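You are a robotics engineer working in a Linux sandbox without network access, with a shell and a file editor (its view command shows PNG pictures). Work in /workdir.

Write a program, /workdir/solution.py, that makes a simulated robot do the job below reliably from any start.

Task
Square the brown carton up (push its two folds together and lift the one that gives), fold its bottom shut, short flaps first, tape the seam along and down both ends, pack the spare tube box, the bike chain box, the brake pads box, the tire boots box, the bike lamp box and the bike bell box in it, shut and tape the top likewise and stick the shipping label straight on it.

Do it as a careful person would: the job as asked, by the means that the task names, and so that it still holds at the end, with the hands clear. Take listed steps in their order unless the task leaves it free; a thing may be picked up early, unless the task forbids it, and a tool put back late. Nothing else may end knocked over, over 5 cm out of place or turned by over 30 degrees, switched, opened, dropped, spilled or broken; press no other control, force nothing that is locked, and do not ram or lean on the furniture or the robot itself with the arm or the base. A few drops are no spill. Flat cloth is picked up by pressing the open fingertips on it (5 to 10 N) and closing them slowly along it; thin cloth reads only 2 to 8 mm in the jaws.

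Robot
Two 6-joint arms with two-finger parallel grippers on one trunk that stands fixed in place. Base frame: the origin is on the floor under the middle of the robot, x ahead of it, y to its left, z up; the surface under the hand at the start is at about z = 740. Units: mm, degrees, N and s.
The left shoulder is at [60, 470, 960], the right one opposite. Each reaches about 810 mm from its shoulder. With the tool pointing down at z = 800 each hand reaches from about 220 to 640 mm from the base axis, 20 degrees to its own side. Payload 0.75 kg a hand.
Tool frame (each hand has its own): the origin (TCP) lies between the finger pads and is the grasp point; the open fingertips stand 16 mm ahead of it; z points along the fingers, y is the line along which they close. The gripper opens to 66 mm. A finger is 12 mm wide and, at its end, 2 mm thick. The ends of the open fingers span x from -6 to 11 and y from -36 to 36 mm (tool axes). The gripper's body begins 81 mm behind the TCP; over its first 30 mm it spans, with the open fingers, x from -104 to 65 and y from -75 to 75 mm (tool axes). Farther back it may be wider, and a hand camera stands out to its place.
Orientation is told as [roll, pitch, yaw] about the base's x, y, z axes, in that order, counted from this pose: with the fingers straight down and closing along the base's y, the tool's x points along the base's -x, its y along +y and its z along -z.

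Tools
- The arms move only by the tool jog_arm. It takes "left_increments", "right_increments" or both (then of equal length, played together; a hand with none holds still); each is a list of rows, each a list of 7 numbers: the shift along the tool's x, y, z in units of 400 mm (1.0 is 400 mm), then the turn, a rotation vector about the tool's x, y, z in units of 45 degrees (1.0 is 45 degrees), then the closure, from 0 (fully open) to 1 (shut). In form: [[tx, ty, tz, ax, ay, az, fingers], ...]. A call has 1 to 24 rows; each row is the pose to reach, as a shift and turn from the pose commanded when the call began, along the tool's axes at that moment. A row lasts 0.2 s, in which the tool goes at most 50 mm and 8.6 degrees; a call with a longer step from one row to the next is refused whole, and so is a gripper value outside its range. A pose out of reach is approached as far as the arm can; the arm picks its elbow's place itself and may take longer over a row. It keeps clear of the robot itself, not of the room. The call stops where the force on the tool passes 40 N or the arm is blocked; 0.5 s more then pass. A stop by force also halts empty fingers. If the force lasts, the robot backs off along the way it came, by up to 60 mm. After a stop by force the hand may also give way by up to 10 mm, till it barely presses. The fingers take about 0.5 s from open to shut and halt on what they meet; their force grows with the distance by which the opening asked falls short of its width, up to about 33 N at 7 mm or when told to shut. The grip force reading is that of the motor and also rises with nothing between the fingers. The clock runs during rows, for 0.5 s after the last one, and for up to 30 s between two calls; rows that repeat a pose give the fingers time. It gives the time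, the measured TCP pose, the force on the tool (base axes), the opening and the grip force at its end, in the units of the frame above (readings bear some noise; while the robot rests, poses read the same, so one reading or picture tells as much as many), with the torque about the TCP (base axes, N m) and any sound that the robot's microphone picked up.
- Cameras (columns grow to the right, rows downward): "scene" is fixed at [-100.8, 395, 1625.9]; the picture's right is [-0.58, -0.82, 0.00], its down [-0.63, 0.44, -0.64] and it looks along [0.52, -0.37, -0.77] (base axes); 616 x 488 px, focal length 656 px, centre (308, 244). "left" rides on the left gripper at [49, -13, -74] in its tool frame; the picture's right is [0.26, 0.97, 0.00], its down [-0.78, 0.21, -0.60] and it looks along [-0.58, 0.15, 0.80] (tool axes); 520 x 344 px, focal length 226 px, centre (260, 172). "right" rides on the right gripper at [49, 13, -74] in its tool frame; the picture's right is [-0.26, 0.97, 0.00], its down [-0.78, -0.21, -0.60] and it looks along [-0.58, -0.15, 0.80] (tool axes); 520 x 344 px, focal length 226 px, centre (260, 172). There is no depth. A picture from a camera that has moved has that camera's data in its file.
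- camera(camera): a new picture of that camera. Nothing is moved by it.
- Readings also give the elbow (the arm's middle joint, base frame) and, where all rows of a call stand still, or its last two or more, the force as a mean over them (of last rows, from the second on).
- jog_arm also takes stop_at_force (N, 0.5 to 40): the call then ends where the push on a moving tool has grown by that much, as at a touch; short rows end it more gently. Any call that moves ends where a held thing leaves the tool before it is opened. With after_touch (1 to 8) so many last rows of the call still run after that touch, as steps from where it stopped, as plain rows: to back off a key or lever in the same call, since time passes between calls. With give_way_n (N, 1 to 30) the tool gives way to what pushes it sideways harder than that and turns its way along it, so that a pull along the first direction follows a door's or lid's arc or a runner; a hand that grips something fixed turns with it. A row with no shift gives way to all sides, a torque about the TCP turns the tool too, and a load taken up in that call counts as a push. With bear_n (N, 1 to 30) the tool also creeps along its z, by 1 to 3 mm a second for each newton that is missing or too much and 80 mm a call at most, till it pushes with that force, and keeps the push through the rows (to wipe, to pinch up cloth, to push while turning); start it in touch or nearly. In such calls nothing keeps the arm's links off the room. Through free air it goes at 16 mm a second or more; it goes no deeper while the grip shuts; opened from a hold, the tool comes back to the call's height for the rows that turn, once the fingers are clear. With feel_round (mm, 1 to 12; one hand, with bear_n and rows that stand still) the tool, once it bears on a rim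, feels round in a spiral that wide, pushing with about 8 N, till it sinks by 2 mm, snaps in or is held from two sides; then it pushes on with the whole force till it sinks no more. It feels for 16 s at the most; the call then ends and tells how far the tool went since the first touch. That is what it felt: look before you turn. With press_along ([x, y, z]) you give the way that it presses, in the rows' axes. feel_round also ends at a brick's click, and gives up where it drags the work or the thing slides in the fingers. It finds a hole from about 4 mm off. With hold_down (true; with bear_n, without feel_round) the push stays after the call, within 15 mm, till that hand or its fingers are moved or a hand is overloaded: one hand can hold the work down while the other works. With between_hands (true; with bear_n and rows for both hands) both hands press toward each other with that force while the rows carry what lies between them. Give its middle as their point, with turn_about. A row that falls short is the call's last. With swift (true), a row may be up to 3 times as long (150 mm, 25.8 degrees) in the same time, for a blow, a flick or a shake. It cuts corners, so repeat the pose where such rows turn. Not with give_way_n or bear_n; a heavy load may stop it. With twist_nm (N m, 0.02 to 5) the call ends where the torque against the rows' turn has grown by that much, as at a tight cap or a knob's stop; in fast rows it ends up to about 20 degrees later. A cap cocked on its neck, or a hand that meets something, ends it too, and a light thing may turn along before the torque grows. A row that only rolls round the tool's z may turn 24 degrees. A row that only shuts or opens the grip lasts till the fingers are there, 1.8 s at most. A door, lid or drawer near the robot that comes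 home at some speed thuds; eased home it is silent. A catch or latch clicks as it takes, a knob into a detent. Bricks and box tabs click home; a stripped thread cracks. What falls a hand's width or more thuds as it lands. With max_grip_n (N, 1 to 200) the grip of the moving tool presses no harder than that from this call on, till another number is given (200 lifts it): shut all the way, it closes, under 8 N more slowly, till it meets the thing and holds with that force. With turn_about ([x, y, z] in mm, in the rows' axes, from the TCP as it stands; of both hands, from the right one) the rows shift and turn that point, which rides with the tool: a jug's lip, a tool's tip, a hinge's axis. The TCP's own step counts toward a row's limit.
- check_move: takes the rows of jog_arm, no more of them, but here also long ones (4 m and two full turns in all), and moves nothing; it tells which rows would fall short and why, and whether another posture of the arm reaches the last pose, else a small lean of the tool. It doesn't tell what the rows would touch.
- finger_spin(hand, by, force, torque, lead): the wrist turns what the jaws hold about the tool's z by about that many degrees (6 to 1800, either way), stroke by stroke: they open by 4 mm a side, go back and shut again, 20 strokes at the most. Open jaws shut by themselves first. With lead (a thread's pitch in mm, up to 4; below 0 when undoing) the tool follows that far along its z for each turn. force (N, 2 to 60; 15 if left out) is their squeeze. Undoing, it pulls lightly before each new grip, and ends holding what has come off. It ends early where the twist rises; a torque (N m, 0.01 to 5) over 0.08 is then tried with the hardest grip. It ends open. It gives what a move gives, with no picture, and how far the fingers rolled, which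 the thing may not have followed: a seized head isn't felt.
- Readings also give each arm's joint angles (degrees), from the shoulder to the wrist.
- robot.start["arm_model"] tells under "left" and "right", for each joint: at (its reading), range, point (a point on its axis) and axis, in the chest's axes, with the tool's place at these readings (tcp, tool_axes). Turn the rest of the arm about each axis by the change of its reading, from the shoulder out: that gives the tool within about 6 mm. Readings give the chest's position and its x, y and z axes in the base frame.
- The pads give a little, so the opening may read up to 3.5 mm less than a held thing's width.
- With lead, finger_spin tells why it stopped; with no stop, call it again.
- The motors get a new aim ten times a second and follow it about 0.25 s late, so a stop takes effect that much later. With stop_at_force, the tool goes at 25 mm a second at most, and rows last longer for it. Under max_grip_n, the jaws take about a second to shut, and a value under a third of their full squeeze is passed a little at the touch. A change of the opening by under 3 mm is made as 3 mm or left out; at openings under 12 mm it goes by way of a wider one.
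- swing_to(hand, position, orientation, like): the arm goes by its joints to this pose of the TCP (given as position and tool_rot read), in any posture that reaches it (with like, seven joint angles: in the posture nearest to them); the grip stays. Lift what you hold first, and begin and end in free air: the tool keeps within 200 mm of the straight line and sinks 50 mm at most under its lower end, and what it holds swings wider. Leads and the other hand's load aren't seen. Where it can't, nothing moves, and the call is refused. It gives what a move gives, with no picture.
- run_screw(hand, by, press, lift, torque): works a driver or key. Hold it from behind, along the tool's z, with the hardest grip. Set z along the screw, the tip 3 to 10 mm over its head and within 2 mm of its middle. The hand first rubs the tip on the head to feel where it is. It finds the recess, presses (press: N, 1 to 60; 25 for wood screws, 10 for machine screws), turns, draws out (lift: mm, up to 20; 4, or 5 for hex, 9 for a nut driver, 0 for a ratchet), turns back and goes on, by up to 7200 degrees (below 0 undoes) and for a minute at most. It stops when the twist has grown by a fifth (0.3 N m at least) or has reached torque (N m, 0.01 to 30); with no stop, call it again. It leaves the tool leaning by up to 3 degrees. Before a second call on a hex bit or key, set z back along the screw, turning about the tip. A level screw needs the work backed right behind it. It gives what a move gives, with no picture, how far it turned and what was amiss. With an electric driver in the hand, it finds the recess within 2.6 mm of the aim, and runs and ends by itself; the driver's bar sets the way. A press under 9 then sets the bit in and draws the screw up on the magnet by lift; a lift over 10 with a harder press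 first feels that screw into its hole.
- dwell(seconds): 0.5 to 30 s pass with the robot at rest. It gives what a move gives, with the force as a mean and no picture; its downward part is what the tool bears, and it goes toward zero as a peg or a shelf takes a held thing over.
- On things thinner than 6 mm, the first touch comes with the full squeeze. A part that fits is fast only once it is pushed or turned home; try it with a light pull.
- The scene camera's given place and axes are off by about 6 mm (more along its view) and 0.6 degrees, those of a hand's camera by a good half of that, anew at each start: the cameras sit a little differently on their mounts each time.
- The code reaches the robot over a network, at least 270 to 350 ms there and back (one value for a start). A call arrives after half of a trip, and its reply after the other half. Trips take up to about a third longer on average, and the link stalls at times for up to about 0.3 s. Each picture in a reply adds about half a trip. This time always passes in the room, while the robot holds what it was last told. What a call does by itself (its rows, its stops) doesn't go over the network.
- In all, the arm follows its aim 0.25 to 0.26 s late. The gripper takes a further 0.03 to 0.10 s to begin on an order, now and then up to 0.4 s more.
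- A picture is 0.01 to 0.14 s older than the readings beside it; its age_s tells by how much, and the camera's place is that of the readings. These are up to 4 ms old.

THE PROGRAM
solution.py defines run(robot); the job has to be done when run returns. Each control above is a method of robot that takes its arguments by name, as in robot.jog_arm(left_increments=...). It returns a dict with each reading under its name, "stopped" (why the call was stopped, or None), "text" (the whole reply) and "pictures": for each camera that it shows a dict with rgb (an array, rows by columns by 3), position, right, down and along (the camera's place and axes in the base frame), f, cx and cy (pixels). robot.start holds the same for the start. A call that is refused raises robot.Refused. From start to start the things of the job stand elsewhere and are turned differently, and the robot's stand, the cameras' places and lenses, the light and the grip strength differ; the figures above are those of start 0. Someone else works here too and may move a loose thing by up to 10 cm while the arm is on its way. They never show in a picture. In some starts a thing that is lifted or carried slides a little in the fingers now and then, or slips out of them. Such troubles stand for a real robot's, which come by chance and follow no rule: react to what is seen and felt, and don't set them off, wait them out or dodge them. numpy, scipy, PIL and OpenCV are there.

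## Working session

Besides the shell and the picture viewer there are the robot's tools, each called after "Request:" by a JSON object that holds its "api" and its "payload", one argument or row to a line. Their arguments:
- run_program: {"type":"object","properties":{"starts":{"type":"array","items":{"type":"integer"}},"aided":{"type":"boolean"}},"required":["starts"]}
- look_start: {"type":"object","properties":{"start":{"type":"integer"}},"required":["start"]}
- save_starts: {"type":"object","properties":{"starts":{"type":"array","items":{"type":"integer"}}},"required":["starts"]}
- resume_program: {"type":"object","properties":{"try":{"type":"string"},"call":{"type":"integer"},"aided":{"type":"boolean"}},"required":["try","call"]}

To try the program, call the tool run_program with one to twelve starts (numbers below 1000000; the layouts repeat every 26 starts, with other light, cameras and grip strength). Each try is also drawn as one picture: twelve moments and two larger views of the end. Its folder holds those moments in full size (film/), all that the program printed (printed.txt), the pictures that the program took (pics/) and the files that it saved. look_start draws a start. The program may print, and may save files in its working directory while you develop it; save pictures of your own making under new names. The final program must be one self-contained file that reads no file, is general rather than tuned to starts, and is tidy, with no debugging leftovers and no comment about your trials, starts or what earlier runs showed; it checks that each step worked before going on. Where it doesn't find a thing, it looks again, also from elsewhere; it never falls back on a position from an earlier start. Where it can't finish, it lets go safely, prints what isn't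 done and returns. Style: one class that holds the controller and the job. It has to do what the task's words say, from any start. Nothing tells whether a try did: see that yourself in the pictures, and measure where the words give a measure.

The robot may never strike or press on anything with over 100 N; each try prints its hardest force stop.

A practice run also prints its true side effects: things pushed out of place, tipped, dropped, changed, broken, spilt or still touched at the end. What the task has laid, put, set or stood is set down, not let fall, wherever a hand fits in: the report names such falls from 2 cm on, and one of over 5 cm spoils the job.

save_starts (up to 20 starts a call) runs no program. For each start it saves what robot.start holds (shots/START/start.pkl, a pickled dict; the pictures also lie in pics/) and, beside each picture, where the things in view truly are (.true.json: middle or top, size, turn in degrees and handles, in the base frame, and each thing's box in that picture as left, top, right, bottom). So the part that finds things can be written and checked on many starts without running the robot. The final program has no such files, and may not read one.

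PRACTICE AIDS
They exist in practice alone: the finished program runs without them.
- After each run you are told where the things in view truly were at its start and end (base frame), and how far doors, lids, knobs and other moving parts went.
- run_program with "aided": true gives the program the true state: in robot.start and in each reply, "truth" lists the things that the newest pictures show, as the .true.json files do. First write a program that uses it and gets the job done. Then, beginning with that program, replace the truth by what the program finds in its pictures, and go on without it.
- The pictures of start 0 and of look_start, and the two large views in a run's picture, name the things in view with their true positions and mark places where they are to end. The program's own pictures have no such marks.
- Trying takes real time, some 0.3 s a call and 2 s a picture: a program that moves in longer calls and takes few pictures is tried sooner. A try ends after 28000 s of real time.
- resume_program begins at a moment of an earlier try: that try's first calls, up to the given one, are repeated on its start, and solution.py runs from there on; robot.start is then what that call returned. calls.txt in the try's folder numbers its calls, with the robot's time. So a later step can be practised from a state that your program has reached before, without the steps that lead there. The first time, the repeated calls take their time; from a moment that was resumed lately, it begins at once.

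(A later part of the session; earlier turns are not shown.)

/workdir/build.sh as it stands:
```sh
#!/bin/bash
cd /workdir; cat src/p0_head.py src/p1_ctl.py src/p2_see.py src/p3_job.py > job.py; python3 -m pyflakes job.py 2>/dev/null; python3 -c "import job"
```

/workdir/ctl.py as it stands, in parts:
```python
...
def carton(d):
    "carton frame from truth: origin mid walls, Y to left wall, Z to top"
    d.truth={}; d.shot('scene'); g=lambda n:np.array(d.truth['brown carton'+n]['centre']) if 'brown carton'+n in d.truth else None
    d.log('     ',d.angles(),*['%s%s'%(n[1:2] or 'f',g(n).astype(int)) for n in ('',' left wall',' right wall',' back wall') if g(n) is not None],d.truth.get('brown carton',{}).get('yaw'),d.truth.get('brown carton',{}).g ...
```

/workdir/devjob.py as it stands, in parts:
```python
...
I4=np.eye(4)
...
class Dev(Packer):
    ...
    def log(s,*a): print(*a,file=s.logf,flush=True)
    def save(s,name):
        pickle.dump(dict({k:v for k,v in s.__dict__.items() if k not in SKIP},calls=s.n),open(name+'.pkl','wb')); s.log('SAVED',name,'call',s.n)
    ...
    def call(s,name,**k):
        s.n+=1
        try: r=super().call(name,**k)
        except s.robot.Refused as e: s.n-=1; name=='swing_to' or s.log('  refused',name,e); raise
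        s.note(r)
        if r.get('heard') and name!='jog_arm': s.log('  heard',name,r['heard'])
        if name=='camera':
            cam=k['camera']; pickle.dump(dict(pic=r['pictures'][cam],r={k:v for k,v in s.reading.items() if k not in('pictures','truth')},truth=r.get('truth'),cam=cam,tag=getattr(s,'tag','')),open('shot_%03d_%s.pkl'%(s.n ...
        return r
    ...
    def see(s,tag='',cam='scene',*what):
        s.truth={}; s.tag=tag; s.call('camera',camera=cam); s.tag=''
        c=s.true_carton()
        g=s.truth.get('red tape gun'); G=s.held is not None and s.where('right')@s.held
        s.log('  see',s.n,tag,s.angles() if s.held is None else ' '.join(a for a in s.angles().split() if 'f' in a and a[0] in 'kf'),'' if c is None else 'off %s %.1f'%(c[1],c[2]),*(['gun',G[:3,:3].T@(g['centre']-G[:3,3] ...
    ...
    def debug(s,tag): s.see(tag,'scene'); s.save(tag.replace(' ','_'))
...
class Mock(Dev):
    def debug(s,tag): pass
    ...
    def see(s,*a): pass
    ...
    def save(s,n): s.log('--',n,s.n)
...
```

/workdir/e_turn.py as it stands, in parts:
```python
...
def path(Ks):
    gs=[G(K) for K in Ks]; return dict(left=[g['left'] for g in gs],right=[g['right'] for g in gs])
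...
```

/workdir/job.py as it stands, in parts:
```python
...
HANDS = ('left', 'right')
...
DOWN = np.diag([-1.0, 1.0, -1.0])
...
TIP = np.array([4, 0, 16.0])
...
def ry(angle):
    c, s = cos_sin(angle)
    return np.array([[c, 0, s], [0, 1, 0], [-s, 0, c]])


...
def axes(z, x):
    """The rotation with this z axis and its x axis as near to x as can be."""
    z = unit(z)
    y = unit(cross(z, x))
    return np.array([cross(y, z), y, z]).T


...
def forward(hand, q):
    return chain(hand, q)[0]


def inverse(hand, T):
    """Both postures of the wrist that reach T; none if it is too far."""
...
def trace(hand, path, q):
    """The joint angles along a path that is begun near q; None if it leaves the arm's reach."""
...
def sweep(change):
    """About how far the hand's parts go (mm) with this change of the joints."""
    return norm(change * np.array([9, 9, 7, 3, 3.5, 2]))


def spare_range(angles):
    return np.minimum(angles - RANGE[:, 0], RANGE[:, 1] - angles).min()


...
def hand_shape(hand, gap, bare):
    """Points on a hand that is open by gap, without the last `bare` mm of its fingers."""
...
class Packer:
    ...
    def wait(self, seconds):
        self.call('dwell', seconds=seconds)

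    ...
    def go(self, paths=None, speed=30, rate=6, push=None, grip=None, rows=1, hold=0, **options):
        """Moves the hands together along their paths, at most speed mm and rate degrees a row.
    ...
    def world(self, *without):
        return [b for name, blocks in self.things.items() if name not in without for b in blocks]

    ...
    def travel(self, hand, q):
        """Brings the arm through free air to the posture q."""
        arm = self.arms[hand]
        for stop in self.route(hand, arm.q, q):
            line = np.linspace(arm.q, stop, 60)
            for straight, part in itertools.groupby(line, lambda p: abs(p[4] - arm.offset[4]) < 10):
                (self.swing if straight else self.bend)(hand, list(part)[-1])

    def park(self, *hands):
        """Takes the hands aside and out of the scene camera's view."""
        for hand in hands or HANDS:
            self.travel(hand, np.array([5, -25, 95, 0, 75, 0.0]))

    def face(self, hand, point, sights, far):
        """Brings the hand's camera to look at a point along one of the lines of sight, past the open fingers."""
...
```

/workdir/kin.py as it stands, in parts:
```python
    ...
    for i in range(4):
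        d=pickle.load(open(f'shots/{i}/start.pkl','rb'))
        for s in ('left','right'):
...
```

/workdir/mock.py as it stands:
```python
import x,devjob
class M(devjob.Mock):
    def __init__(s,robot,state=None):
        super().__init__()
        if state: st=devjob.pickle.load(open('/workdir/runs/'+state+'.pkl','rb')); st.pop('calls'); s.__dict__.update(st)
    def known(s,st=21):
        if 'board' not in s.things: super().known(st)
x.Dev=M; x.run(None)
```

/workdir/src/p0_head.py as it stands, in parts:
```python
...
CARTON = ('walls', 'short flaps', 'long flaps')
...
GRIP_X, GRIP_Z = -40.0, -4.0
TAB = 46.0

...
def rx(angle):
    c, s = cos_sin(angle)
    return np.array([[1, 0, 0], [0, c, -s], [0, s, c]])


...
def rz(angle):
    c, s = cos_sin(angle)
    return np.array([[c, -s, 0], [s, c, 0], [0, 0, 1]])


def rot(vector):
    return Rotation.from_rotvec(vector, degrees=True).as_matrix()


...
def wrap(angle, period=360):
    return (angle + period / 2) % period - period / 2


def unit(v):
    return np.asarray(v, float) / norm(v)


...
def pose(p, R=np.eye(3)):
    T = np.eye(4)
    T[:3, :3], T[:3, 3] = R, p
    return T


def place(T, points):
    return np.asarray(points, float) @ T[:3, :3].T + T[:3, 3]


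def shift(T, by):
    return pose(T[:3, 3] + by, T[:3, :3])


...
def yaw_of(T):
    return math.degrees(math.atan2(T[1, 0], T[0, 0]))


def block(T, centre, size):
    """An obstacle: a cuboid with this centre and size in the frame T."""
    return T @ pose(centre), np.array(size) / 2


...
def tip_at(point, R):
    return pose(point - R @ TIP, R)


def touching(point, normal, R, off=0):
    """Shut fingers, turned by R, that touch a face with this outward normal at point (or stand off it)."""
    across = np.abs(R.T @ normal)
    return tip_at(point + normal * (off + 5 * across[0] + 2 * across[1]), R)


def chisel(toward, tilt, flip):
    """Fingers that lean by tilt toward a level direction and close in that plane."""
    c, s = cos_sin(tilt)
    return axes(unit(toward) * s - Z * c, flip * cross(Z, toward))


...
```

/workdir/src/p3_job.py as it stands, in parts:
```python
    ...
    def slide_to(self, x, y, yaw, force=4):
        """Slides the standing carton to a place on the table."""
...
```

Request:
{"api": "resume_program", "payload": {
  "try": "runs/068_start21",
  "call": 589,
  "aided": true
}}

```text
start 21: the program ran to its end; ended at 1392 s after 36 calls; force stops 0; side effects: bs label is still touched; picture: runs/069_start21/film.png
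truly, at the start (base frame, mm): brown carton middle [405.0, 35.0, 742.0], turned -90.0 degrees; spare tube box middle [535.0, 345.0, 760.0], turned -4.0 degrees; brown carton inside top [360.0, 35.0, 823.0], turned -90.0 degrees; bike chain box middle [525.0, 240.0, 752.0], turned 3.0 degrees; brake pads box middle [410.0, 350.0, 751.0], turned 5.0 degrees; tire boots box middle [405.0, 245.0, 751.0], turned -6.0 degrees; bike lamp box middle [305.0, 345.0, 757.0], turned -86.0 degrees; bike bell box middle [305.0, 240.0, 759.0], turned -95.0 degrees; shipping label middle [490.0, -500.0, 815.0], turned -90.0 degrees; brown carton back bottom flap middle [314.0, -125.0, 751.0], turned to 0.0 degrees (shut 90.0, open 0.0); brown carton back wall middle [405.0, -125.0, 751.0], turned to 178.0 degrees (shut 90.0, open 0.0); brown carton front bottom flap middle [314.0, 35.0, 742.0], turned to 0.0 degrees (shut 90.0, open 0.0); brown carton left bottom flap middle [318.0, 70.0, 748.0], turned to 0.0 degrees (shut 90.0, open 0.0); brown carton back top flap middle [496.0, -125.0, 751.0], turned to 0.0 degrees (shut 90.0, open 0.0); brown carton left wall middle [405.0, 70.0, 748.0], turned to 2.0 degrees (shut 90.0, open 0.0); brown carton front top flap middle [496.0, 35.0, 742.0], turned to 0.0 degrees (shut 90.0, open 0.0)
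truly, at the end (base frame, mm): brown carton middle [454.0, -23.0, 792.0], turned -39.0 degrees; bike chain box middle [524.0, 237.0, 752.0], turned 3.0 degrees; shipping label middle [455.0, -503.0, 935.0], turned -91.0 degrees; brown carton back top flap middle [378.0, -121.0, 843.0], turned to 90.3 degrees (shut 90.0, open 0.0); brown carton front top flap middle [428.0, -55.0, 843.0], turned to 90.4 degrees (shut 90.0, open 0.0); brown carton back wall middle [353.0, -152.0, 792.0], turned to 91.3 degrees (shut 90.0, open 0.0); brown carton left top flap middle [345.0, -39.0, 838.0], turned to 92.0 degrees (shut 90.0, open 0.0); label feeder middle [516.0, -500.0, 777.0], turned -90.0 degrees; brown carton left wall middle [313.0, -14.0, 792.0], turned to 88.7 degrees (shut 90.0, open 0.0); red tape gun middle [444.0, -354.0, 769.0], turned 7.0 degrees; leaflet middle [764.0, -60.0, 873.0], turned -90.0 degrees
truly, parts that move: brown carton back bottom flap turns from 90 (shut) to 0 (open) degrees: 0 at the start, 0 to 0 on the way, 0 at the end; brown carton back wall turns from 90 (shut) to 0 (open) degrees: 178 at the start, 91.3 to 178 on the way, 91.3 at the end; brown carton front bottom flap turns from 90 (shut) to 0 (open) degrees: 0 at the start, 0 to 0 on the way, 0 at the end; brown carton left bottom flap turns from 90 (shut) to 0 (open) degrees: 0 at the start, 0 to 0 on the way, 0 at the end; brown carton back top flap turns from 90 (shut) to 0 (open) degrees: 0 at the start, 0 to 90.3 on the way, 90.3 at the end; brown carton left wall turns from 90 (shut) to 0 (open) degrees: 2 at the start, 2 to 88.7 on the way, 88.7 at the end; brown carton front top flap turns from 90 (shut) to 0 (open) degrees: 0 at the start, 0 to 90.4 on the way, 90.4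 at the end; brown carton right top flap turns from 90 (shut) to 0 (open) degrees: 90.3 at the start, 90.3 to 91.2 on the way, 91.1 at the end
```

```bash
cd /workdir && W=200 ./last.sh 4 .85 200,20,600,340 | grep -v "^  plan\| l\[\|  see" | sed "s/'name': 'shipping label', //; s/'size': .76.0, 114.0, 0.0.,//"
```

```text
runs/069_start21
resumed 068_start21/back
#590 r[387 -441 1182]e[-1 1 1]F[1 0 -4]
#591 r[629 -188 956]e[-1 1 0]F[-13 -6 -1]
#592 r[637 -148 905]e[0 1 2]F[-14 -8 -1]
#594 r[435 -418 1171]e[0 0 2]F[8 3 6]
#595 r[388 -440 1183]e[0 1 2]F[6 0 5]
#603 r[386 -440 1182]e[-3 1 1]F[5 1 4]g30
#604 r[505 -494 1003]e[1 1 -1]F[0 2 5]g30
#607 r[446 -505 905]e[0 2 -1]F[2 -1 4]g30
#608 r[404 -500 813]e[-1 0 -2]F[3 0 1]g30
#609 r[444 -500 813]e[-1 0 -2]F[-6 0 4]g30
      {'centre': [490.0, -500.0, 815.0],  'yaw': -90.0, 'tilt': 0, 'foot_top_z': [814.0, 816.0]}
SAVED at call 610
#611 r[446 -500 816]e[1 0 1]F[-14 0 13]g5
      {'centre': [491.0, -500.0, 818.0],  'yaw': -91.0, 'tilt': 0, 'foot_top_z': [815.0, 821.0]}
      {'centre': [491.0, -500.0, 818.0],  'yaw': -91.0, 'tilt': 0, 'foot_top_z': [815.0, 821.0]}
#614 r[449 -499 828]e[4 1 3]F[5 0 -8]
      {'centre': [492.0, -500.0, 826.0],  'yaw': -91.0, 'tilt': 0, 'foot_top_z': [815.0, 837.0]}
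#616 r[448 -498 847]e[3 2 2]F[4 0 -8]
      {'centre': [490.0, -498.0, 835.0],  'yaw': -90.0, 'tilt': 20, 'foot_top_z': [815.0, 855.0]}
#618 r[435 -500 871]e[0 0 1]F[8 0 -7]
      {'centre': [472.0, -501.0, 847.0],  'yaw': -91.0, 'tilt': 35, 'foot_top_z': [815.0, 879.0]}
#620 r[423 -500 903]e[-2 0 -1]F[3 -1 -7]
      {'centre': [454.0, -500.0, 872.0],  'yaw': -91.0, 'tilt': 48, 'foot_top_z': [833.0, 912.0]}
#622 r[424 -502 966]e[-1 -2 1]F[-1 -1 -2]
      {'centre': [455.0, -503.0, 935.0],  'yaw': -91.0, 'tilt': 47, 'foot_top_z': [896.0, 975.0]}
      {'centre': [455.0, -503.0, 935.0],  'yaw': -91.0, 'tilt': 47, 'foot_top_z': [896.0, 974.0]}
      {'centre': [455.0, -503.0, 935.0],  'yaw': -91.0, 'tilt': 47, 'foot_top_z': [896.0, 974.0]}
SAVED up call 625
```

View /workdir/v/a.png

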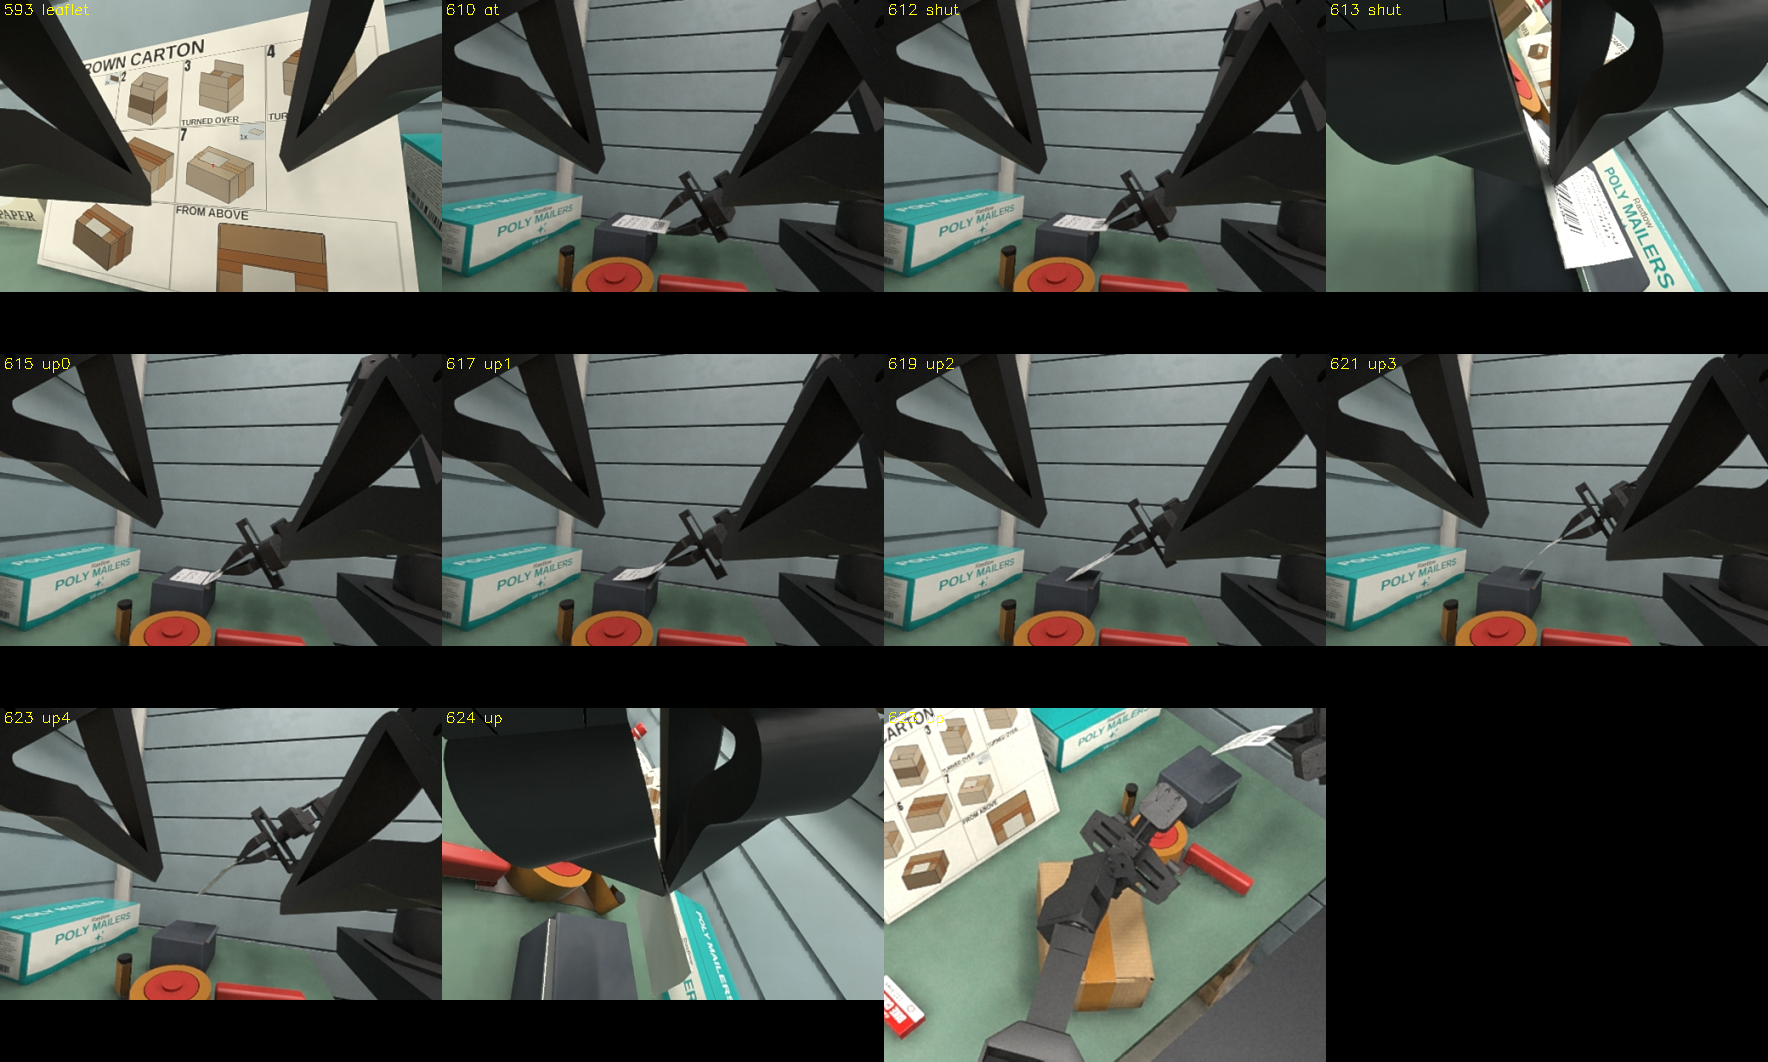

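```bash
cd /workdir
cat >> src/p3_job.py <<'E'

    # ------------------------------------------------------------------------------------------------ the label

    def take_label(self):
        """Pinches the label's free end and peels it off its feeder. Gives how far the hand is turned in its plane."""
        label = self.label
        ahead, ways = label[:3, 0], {}
        for dip, side, flip in itertools.product((25, 35), range(-80, 81, 10), (1, -1)):
            R = rot(dip * label[:3, 1]) @ rz(side) @ chisel(ahead, 90, flip)
            grip = tip_at(place(label, [-LABEL[0] / 2 + 12, 0, 0]), R)
            ways[dip, side, flip] = [shift(grip, up * Z - back * ahead)
                                     for back, up in ((35, 0), (0, 0), (0, 12), (0, 30), (10, 55), (20, 90), (20, 140))]
        for most in (0, 20, 40):
            with contextlib.suppress(RuntimeError):
                some = {key: way for key, way in ways.items() if abs(key[1]) <= most}
                plan = self.plan('right', some, self.world('feeder'), 24, least=8 - most / 5)
                break
        else:
            raise RuntimeError('the label is out of reach')
        self.go(grip={'right': 0.62})
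        self.travel('right', plan.q)
        self.go({'right': plan.path[1]}, 5, hold=1)
        self.go({'right': plan.path[2]}, 6, grip={'right': 0.85})
        self.go(grip={'right': 1}, hold=4)
        self.go({'right': plan.path[3:]}, 4)
        return plan.key[1:]

    def stick_label(self, side, flip):
        """Lays the label down from its far end, along the seam, lets go and presses it on all over."""
        top = shift(self.carton if self.carton[1, 1] > 0 else self.carton @ pose([0, 0, 0], rz(180)), 1.5 * Z)
        spot, along = top @ pose([-33, 0, 0]), top[:3, 1]
        R = rot(-30 * top[:3, 0]) @ rz(side) @ chisel(along, 90, flip)
        arc = [tip_at(place(spot, [0, LABEL[0] / 2, 0] + 101 * rx(-angle) @ -Y), R) for angle in (40, 30, 20, 12, 5)]
        plan = self.plan('right', {0: [shift(arc[0], 45 * Z), *arc]}, self.world(*CARTON))
        self.travel('right', plan.q)
        self.debug('over')
        self.go({'right': arc[0]}, 5)
        self.debug('touch')
        self.go({'right': arc[1:]}, 3)
        self.debug('laid')
        dabs = [(0, 44), (0, 22), (0, 0), (0, -22), (0, -44), (26, -44), (-26, -44), (-26, 0), (26, 0), (26, 44), (-26, 44)]
        ways = {(yaw, flip): [touching(place(spot, [x, y, 0]), Z, chisel(rz(yaw) @ -along, 47, flip), off)
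                              for x, y, off in ((0, 44, 50), (0, 44, 0), (0, -44, 0))]
                for yaw in (-30, -15, 0, 15, 30) for flip in (1, -1)}
        plan = self.plan('left', ways, self.world(*CARTON))
        self.go(grip={'left': 1})
        self.travel('left', plan.q)
        for i, (x, y) in enumerate(dabs):
            on = touching(place(spot, [x, y, 0]), Z, plan.path[0][:3, :3])
            self.go({'left': shift(on, 14 * Z)}, 12)
            self.go({'left': on}, 4)
            self.go(push={'left': -9 * Z}, rows=3, hold=2)
            if i == 0:
                self.go(grip={'right': 0.85}, hold=4)
                self.debug('open')
                self.go({'right': [shift(arc[-1], -30 * along), shift(arc[-1], -70 * along + 30 * Z)]}, 4)
                self.debug('away')
                self.park('right')
            self.go({'left': shift(on, 14 * Z)}, 5, push={'left': np.zeros(3)})
        self.go({'left': shift(on, 60 * Z)}, 12)
E
sed -i 's/^TAB = 46.0$/TAB = 46.0\n\n# The label: its length and width, and its height on the feeder. Its x points from its free end onto the feeder.\nLABEL = (114.0, 76.0)\nLABEL_Z = TABLE + 75/' src/p0_head.py; ./build.sh
cat > x.py <<'E'
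from devjob import *
def run(robot):
    d=Dev(robot,'068_start21/back'); s=d; d.verbose=0
    d.things['wall']=[block(I4,[500,-680,1000],[2000,100,2000])]
    def lab(tag,cam='scene'):
        d.see(tag,cam); t=d.truth.get('shipping label')
        if t: d.log('     ',tag,place(inv(d.carton),t['centre']),round(wrap(t['yaw']-yaw_of(d.carton),90),1),t['tilt'],t['foot_top_z'],d.sounds[-2:]); d.sounds=[]
    d.slide_to(400,-40,0,8); d.park(); d.save('yaw0')
    d.label=pose([490,-500,815]); d.debug=lab
    key=d.take_label(); lab('up'); d.stick_label(*key); d.park(); lab('end'); d.wait(10); lab('end')
    d.face('left',place(d.carton,[-30,0,0]),[unit([.3,-1,-.25]),unit([.5,-1,-.3])],200); lab('end','left')
E
python3 mock.py | grep -v "^#\|None"
```

```text
  plan l (-45, -1) 19 ease 20 17 platform 0 [ 56  30 122 -30 -34 -18]
  plan r (-30, -1) 18 ease 19 14 gun 3 [ 14  54  64  51  77 -67]
-- yaw0 21
  plan r (25, 0, -1) 16 ease 18 48 table 0 [ -9  25 159  -9 -69 -90]
  plan r 0 20 ease 39 81 platform 6 [ 36  14 111 -99 -44 -21]
  plan l (-15, -1) 20 ease 37 99 [41 31 86 55 52 -5]
  plan l (0, 260) 29 ease 29 24 long flaps 0 [ 42  20 118 -75 -34  58]
```

Request:
{"api": "resume_program", "payload": {
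  "try": "runs/068_start21",
  "call": 589,
  "aided": true
}}

```text
start 21: the program ran to its end; ended at 1557 s after 109 calls; force stops 0; side effects: none; picture: runs/070_start21/film.png
truly, at the start (base frame, mm): brown carton middle [405.0, 35.0, 742.0], turned -90.0 degrees; spare tube box middle [535.0, 345.0, 760.0], turned -4.0 degrees; brown carton inside top [360.0, 35.0, 823.0], turned -90.0 degrees; bike chain box middle [525.0, 240.0, 752.0], turned 3.0 degrees; brake pads box middle [410.0, 350.0, 751.0], turned 5.0 degrees; tire boots box middle [405.0, 245.0, 751.0], turned -6.0 degrees; bike lamp box middle [305.0, 345.0, 757.0], turned -86.0 degrees; bike bell box middle [305.0, 240.0, 759.0], turned -95.0 degrees; shipping label middle [490.0, -500.0, 815.0], turned -90.0 degrees; brown carton back bottom flap middle [314.0, -125.0, 751.0], turned to 0.0 degrees (shut 90.0, open 0.0); brown carton back wall middle [405.0, -125.0, 751.0], turned to 178.0 degrees (shut 90.0, open 0.0); brown carton front bottom flap middle [314.0, 35.0, 742.0], turned to 0.0 degrees (shut 90.0, open 0.0); brown carton left bottom flap middle [318.0, 70.0, 748.0], turned to 0.0 degrees (shut 90.0, open 0.0); brown carton back top flap middle [496.0, -125.0, 751.0], turned to 0.0 degrees (shut 90.0, open 0.0); brown carton left wall middle [405.0, 70.0, 748.0], turned to 2.0 degrees (shut 90.0, open 0.0); brown carton front top flap middle [496.0, 35.0, 742.0], turned to 0.0 degrees (shut 90.0, open 0.0)
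truly, at the end (base frame, mm): brown carton middle [479.0, -38.0, 792.0], turned -89.0 degrees; bike chain box middle [524.0, 237.0, 752.0], turned 3.0 degrees; shipping label middle [363.0, -41.0, 845.0], turned 1.0 degrees; brown carton left top flap middle [397.0, 35.0, 838.0], turned to 91.9 degrees (shut 90.0, open 0.0); brown carton left wall middle [395.0, 75.0, 792.0], turned to 88.7 degrees (shut 90.0, open 0.0); brown carton back top flap middle [356.0, -44.0, 843.0], turned to 90.3 degrees (shut 90.0, open 0.0); brown carton front top flap middle [439.0, -39.0, 843.0], turned to 90.3 degrees (shut 90.0, open 0.0); brown carton back wall middle [316.0, -45.0, 792.0], turned to 91.3 degrees (shut 90.0, open 0.0); brown carton right top flap middle [398.0, -118.0, 839.0], turned to 90.4 degrees (shut 90.0, open 0.0); brown carton right wall middle [400.0, -159.0, 792.0], turned to 88.7 degrees (shut 90.0, open 0.0); leaflet middle [764.0, -60.0, 873.0], turned -90.0 degrees; red tape gun middle [444.0, -354.0, 769.0], turned 7.0 degrees; label feeder middle [516.0, -500.0, 777.0], turned -90.0 degrees
truly, parts that move: brown carton back bottom flap turns from 90 (shut) to 0 (open) degrees: 0 at the start, 0 to 0 on the way, 0 at the end; brown carton back wall turns from 90 (shut) to 0 (open) degrees: 178 at the start, 91.3 to 178 on the way, 91.3 at the end; brown carton front bottom flap turns from 90 (shut) to 0 (open) degrees: 0 at the start, 0 to 0 on the way, 0 at the end; brown carton left bottom flap turns from 90 (shut) to 0 (open) degrees: 0 at the start, 0 to 0 on the way, 0 at the end; brown carton back top flap turns from 90 (shut) to 0 (open) degrees: 0 at the start, 0 to 90.3 on the way, 90.3 at the end; brown carton left wall turns from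 90 (shut) to 0 (open) degrees: 2 at the start, 2 to 88.7 on the way, 88.7 at the end; brown carton front top flap turns from 90 (shut) to 0 (open) degrees: 0 at the start, 0 to 90.4 on the way, 90.3 at the end; brown carton left top flap turns from 90 (shut) to 0 (open) degrees: 92 at the start, 91.9 to 92 on the way, 91.9 at the end
```

```bash
cd /workdir && W=200 ./last.sh 4 .85 220,90,480,300 | grep -v "^  plan\| l\[\|  see"
```

```text
runs/070_start21
resumed 068_start21/back
SAVED yaw0 call 611
      up [  51.5 -461.3   83. ] -1.7 39 [894.0, 960.0] ['snap, rip', 'snap']
      over [-35.3  12.6  79. ] -0.7 43 [887.0, 960.0] []
      touch [-34.2  14.5  36. ] -0.7 41 [844.0, 915.0] []
      laid [-34.6   3.5  10. ] -0.7 0 [844.0, 864.0] []
      open [-34.6   1.5   7. ] -0.7 0 [844.0, 857.0] []
      away [-34.6   1.5   1. ] -0.7 0 [844.0, 846.0] []
      end [-34.6   1.5   1. ] -0.7 0 [844.0, 845.0] []
      end [-34.6   1.5   1. ] -0.7 0 [844.0, 845.0] []
      end [-34.6   1.5   1. ] -0.7 0 [844.0, 845.0] []
```

View /workdir/v/a.png

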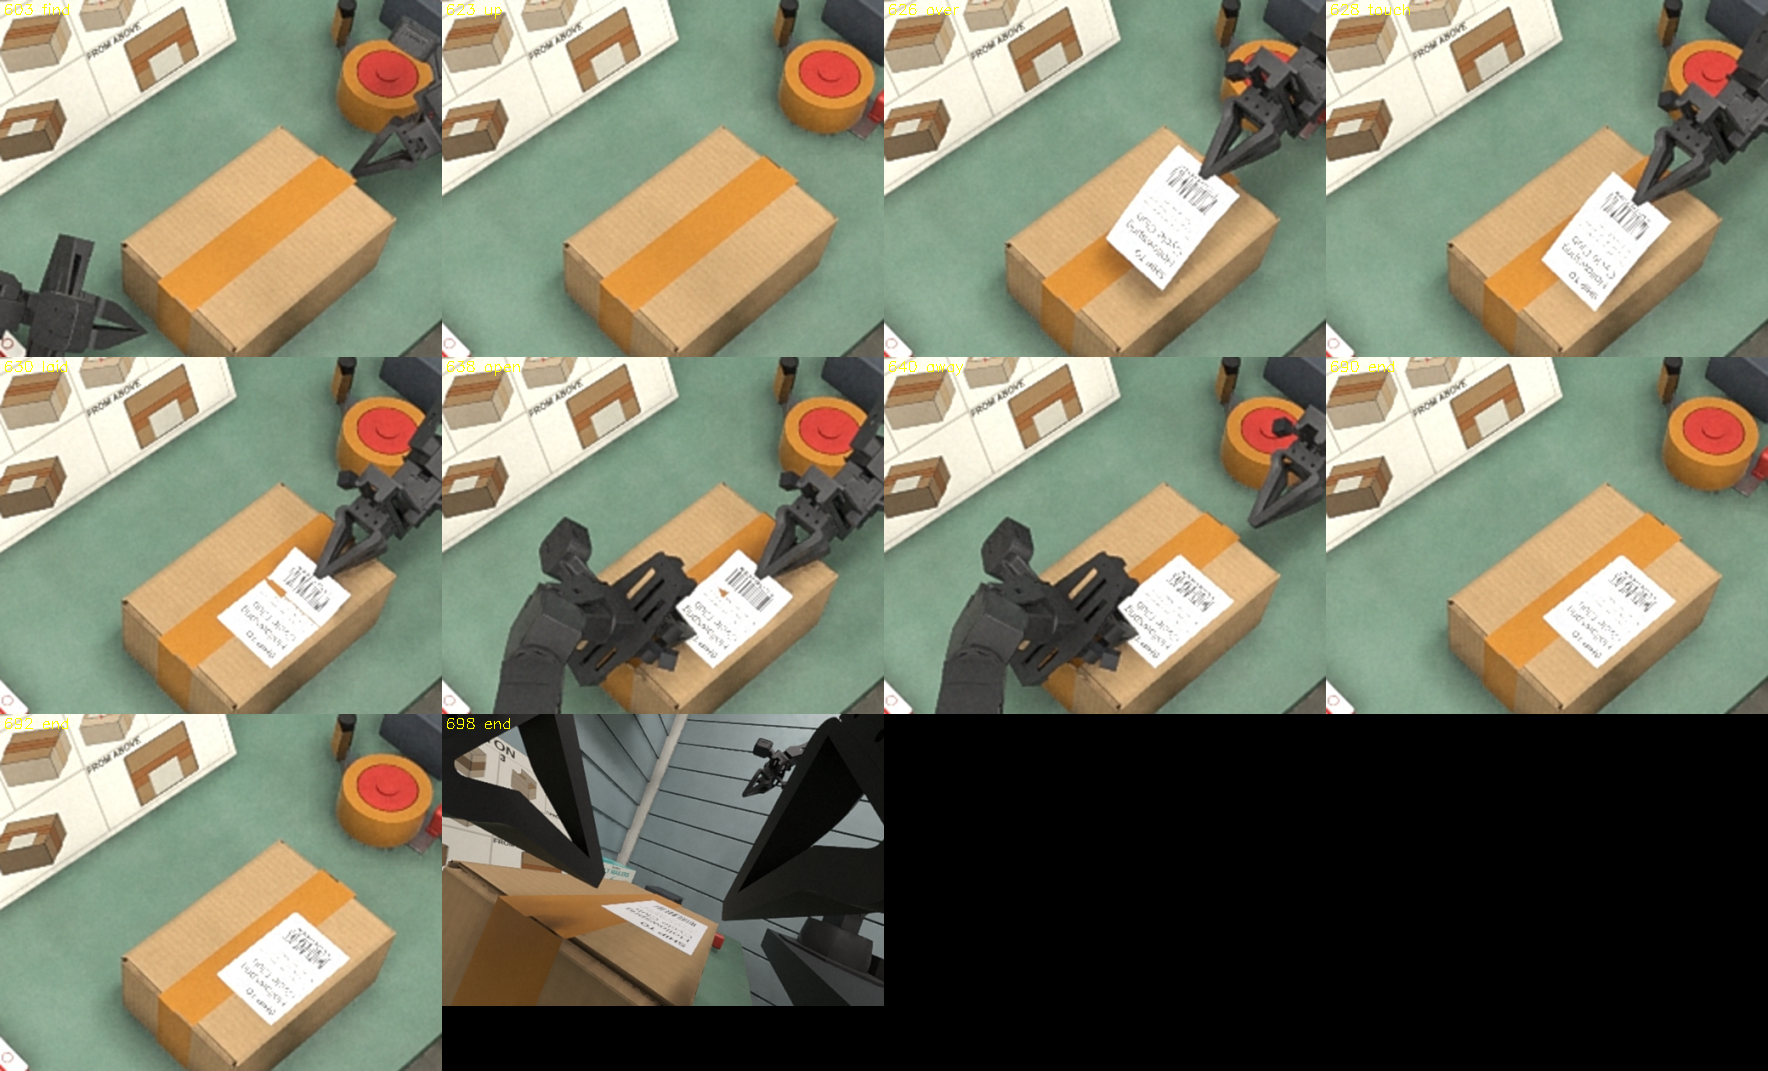

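```bash
cd /workdir
ls shots/0 shots/0/pics; python3 - <<'E'
import pickle,cv2,numpy as np
ims=[]
for i in (0,2,3,5,7,8,9,13,17,20,28,35):
    S=pickle.load(open(f'shots/{i}/start.pkl','rb')); p=S['pictures']['scene']
    im=cv2.resize(p['rgb'][:,:,::-1],(462,366),interpolation=cv2.INTER_AREA); cv2.putText(im,str(i),(3,20),0,.7,(0,0,255),2); ims.append(im)
cv2.imwrite('v/a.png',np.vstack([np.hstack(ims[i:i+4]) for i in (0,4,8)]))
print({k:(v if k!='rgb' else v.shape) for k,v in p.items()})
E
```

```text
shots/0:
pics
start.pkl

shots/0/pics:
000_left.json
000_left.png
000_left.true.json
000_right.json
000_right.png
000_right.true.json
000_scene.json
000_scene.png
000_scene.true.json
{'position': array([ -76.9,  812. , 2329.8]), 'right': array([-0.8275, -0.5615,  0.    ]), 'down': array([-0.478 ,  0.7044, -0.5248]), 'along': array([ 0.2946, -0.4342, -0.8512]), 'f': 670.4, 'cx': 308.0, 'cy': 244.0, 'age_s': 0.077, 'rgb': (488, 616, 3)}
```

View /workdir/v/a.png

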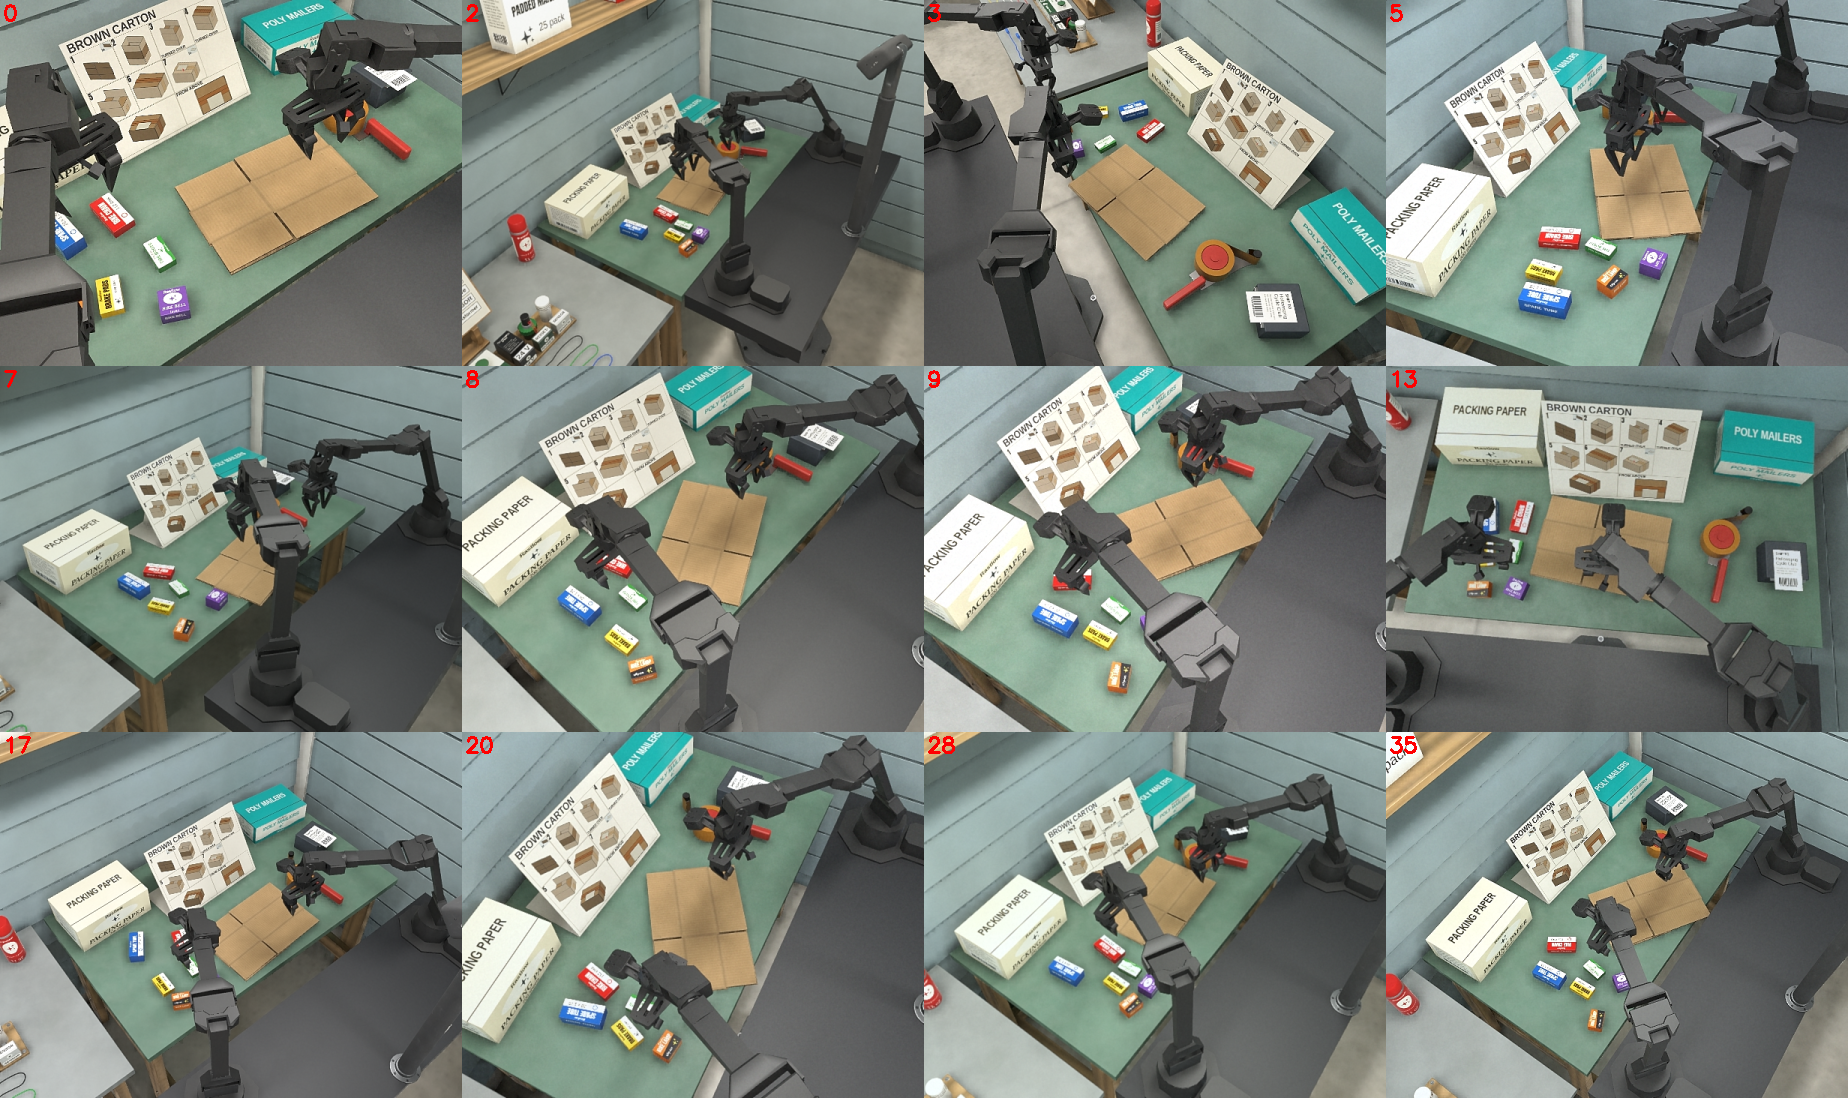

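```bash
cd /workdir && cat > s_views.py <<'E'
from job import *
import pickle
np.set_printoptions(precision=1,suppress=True,linewidth=160)
# finger masks
M={}
for h in HANDS:
    A=[pickle.load(open(f'shots/{i}/start.pkl','rb'))['pictures'][h] for i in range(40)]
    print(h,[round(a['f']) for a in A[:14]])
    M[h]=cv2.dilate((np.mean([a['rgb'].max(2)<60 for a in A],0)>.5).astype('u1'),np.ones((15,15)))
S=pickle.load(open('shots/0/start.pkl','rb')); MOUNT={}
for h in HANDS:
    p=S['pictures'][h]; R=Rotation.from_euler('xyz',S[h+'_tool_rot'],degrees=True).as_matrix()@DOWN
    MOUNT[h]=inv(pose(S[h+'_position'],R))@pose(p['position'],np.c_[p['right'],p['down'],p['along']]); print(MOUNT[h].round(4).tolist())
def cam(h,q,x): return forward(h,q+x[:6])@MOUNT[h]@pose(x[6:9],rot(x[9:12]))
def proj(C,P): L=place(inv(C),P); return L[:,:2]/L[:,2:]*226+[260,172],L[:,2]
c=np.array([[131,195],[131,-195],[-131,-195],[-131,195.]]); E=[(c[i]+(c[i-1]-c[i])*t,unit(c[i-1]-c[i])) for i in range(4) for t in (.1,.3,.5,.7,.9)]
P0=np.array([[*e[0],7] for e in E]); D0=np.array([[*e[1],0] for e in E]); F=pose([420,-35,740])
def info(h,q):
    uv,z=proj(cam(h,q,np.zeros(12)),place(F,P0)); ok=(z>50)&(uv>8).all(1)&(uv<[512,336]).all(1)
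    ok[ok]=M[h][uv[ok,1].astype(int),uv[ok,0].astype(int)]==0
    if ok.sum()<10: return None
    t=proj(cam(h,q,np.zeros(12)),place(F,P0+D0))[0]-uv; n=np.c_[-t[:,1],t[:,0]]/norm(t,axis=1)[:,None]
    f=lambda x:((proj(cam(h,q,x[:12]),place(F@pose([x[12],x[13],0],rz(x[14])),P0))[0]-uv)*n).sum(1)[ok]
    J=np.array([f(e*.01)/.01 for e in np.eye(15)]).T/.5; K=np.zeros((len(J),27)); o=12*(h=='right'); K[:,o:o+12]=J[:,:12]; K[:,24:]=J[:,12:]
    return K.T@K
rng=np.random.default_rng(0); C=[]
while len(C)<500:
    az,el=rng.uniform(-180,180),rng.uniform(35,90); sight=rz(az)@ry(el)@X; far=rng.uniform(240,420)
    gaze=axes([-0.33,0.09,0.94],X); R=axes(sight,X+.01*Y)@rz(rng.uniform(0,360))@gaze.T
    T=pose(np.array([420,0,745])+rng.normal(0,30,3)*[1,1,0]-far*sight-R@[49,-13,-74],R)
    H=place(T,hand_shape('left',66,0))
    if H[:,2].min()<890 or H[:,0].max()>570: continue
    for q in inverse('left',T):
        if spare_range(q)>14 and abs(q[4])>18 and q[2]>30 and abs(q[3])<125:
            a,b=info('left',q),info('right',q)
            if a is not None and b is not None: C.append((q,a+b))
W=np.array([[17,25,118,90,62,-50],[22,63,57,-103,-70,84],[21,55,74,-119,-91,23],[31,23,129,-51,-30,76],[11,42,146,114,85,-94],[57,52,28,-24,84,-1],[28,32,83,-9,52,36],[33,2,129,-13,57,135],[17,23,61,26,64,-36],[68,19,91,-15,47,37],[-9,25,159,-9,-69,-90],[36,14,111,-99,-44,-21.]])
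JW=np.vstack([np.array([(place(forward('left',q+e*.01),TIP)-place(forward('left',q),TIP))/.01 for e in np.eye(6)]).T for q in W])
sig=np.r_[[1,.4,.4,2.5,1.5,3.5,2,2,2,.3,.3,.3]*2,50,50,20]; H=np.diag(1/sig**2)
def cost(H): V=inv(H); return np.sqrt((np.trace(JW@V[:6,:6]@JW.T)+np.trace(JW@V[12:18,12:18]@JW.T))/24)
ch=[]
for k in range(10):
    i=min((i for i in range(len(C)) if all(sweep(C[i][0]-C[j][0])>200 for j in ch)),key=lambda i:cost(H+C[i][1])); H=H+C[i][1]; ch.append(i)
    print(C[i][0].round().astype(int),cam('left',C[i][0],np.zeros(12))[:3,3],round(cost(H),2))
print(np.sqrt(np.diag(inv(H))).round(2).tolist())
E
python3 s_views.py
```

```text
left [226, 226, 226, 226, 226, 226, 226, 226, 226, 226, 226, 226, 226, 226]
right [226, 226, 226, 226, 226, 226, 226, 226, 226, 226, 226, 226, 226, 226]
[[0.2565, -0.7767, -0.5752, 48.1691], [0.9665, 0.2061, 0.1528, -12.2827], [-0.0001, -0.5951, 0.8037, -74.1401], [0.0, 0.0, 0.0, 1.0]]
[[-0.2549, -0.7761, -0.5767, 47.9899], [0.9669, -0.2049, -0.1517, 13.045], [-0.0004, -0.5963, 0.8027, -73.1733], [0.0, 0.0, 0.0, 1.0]]
[  52   43   47  -15   76 -147] [ 484.    24.8 1035.2] 5.22
[ 21  -6 147 -90 -49 146] [233.5 268.6 983.6] 2.27
[ 78  52  34 -22  97  67] [178.7 -76.8 982.3] 1.14
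[ 83  -7 134 -78  44 -93] [ 205.7  140.9 1055.2] 0.66
[  20   24   90 -125  -73 -123] [ 446.4  195.2 1049. ] 0.55
[ 35 -11 131  32  34 -55] [276.4 284.8 984.3] 0.47
[43 46 41 26 99 33] [ 374.8   60.6 1043.5] 0.42
[ 79  55  35 -48 103 -52] [ 262.   -14.  1031.3] 0.39
[  28   33   59   18   91 -121] [ 521.7  230.9 1036.9] 0.37
[  60  -22  141  -62   19 -101] [ 273.7  223.6 1074.2] 0.34
[0.03, 0.03, 0.03, 0.02, 0.02, 0.3, 0.45, 0.35, 0.25, 0.05, 0.18, 0.24, 0.03, 0.03, 0.03, 0.02, 0.01, 0.3, 0.49, 0.37, 0.24, 0.05, 0.18, 0.24, 0.29, 0.23, 0.06]
```

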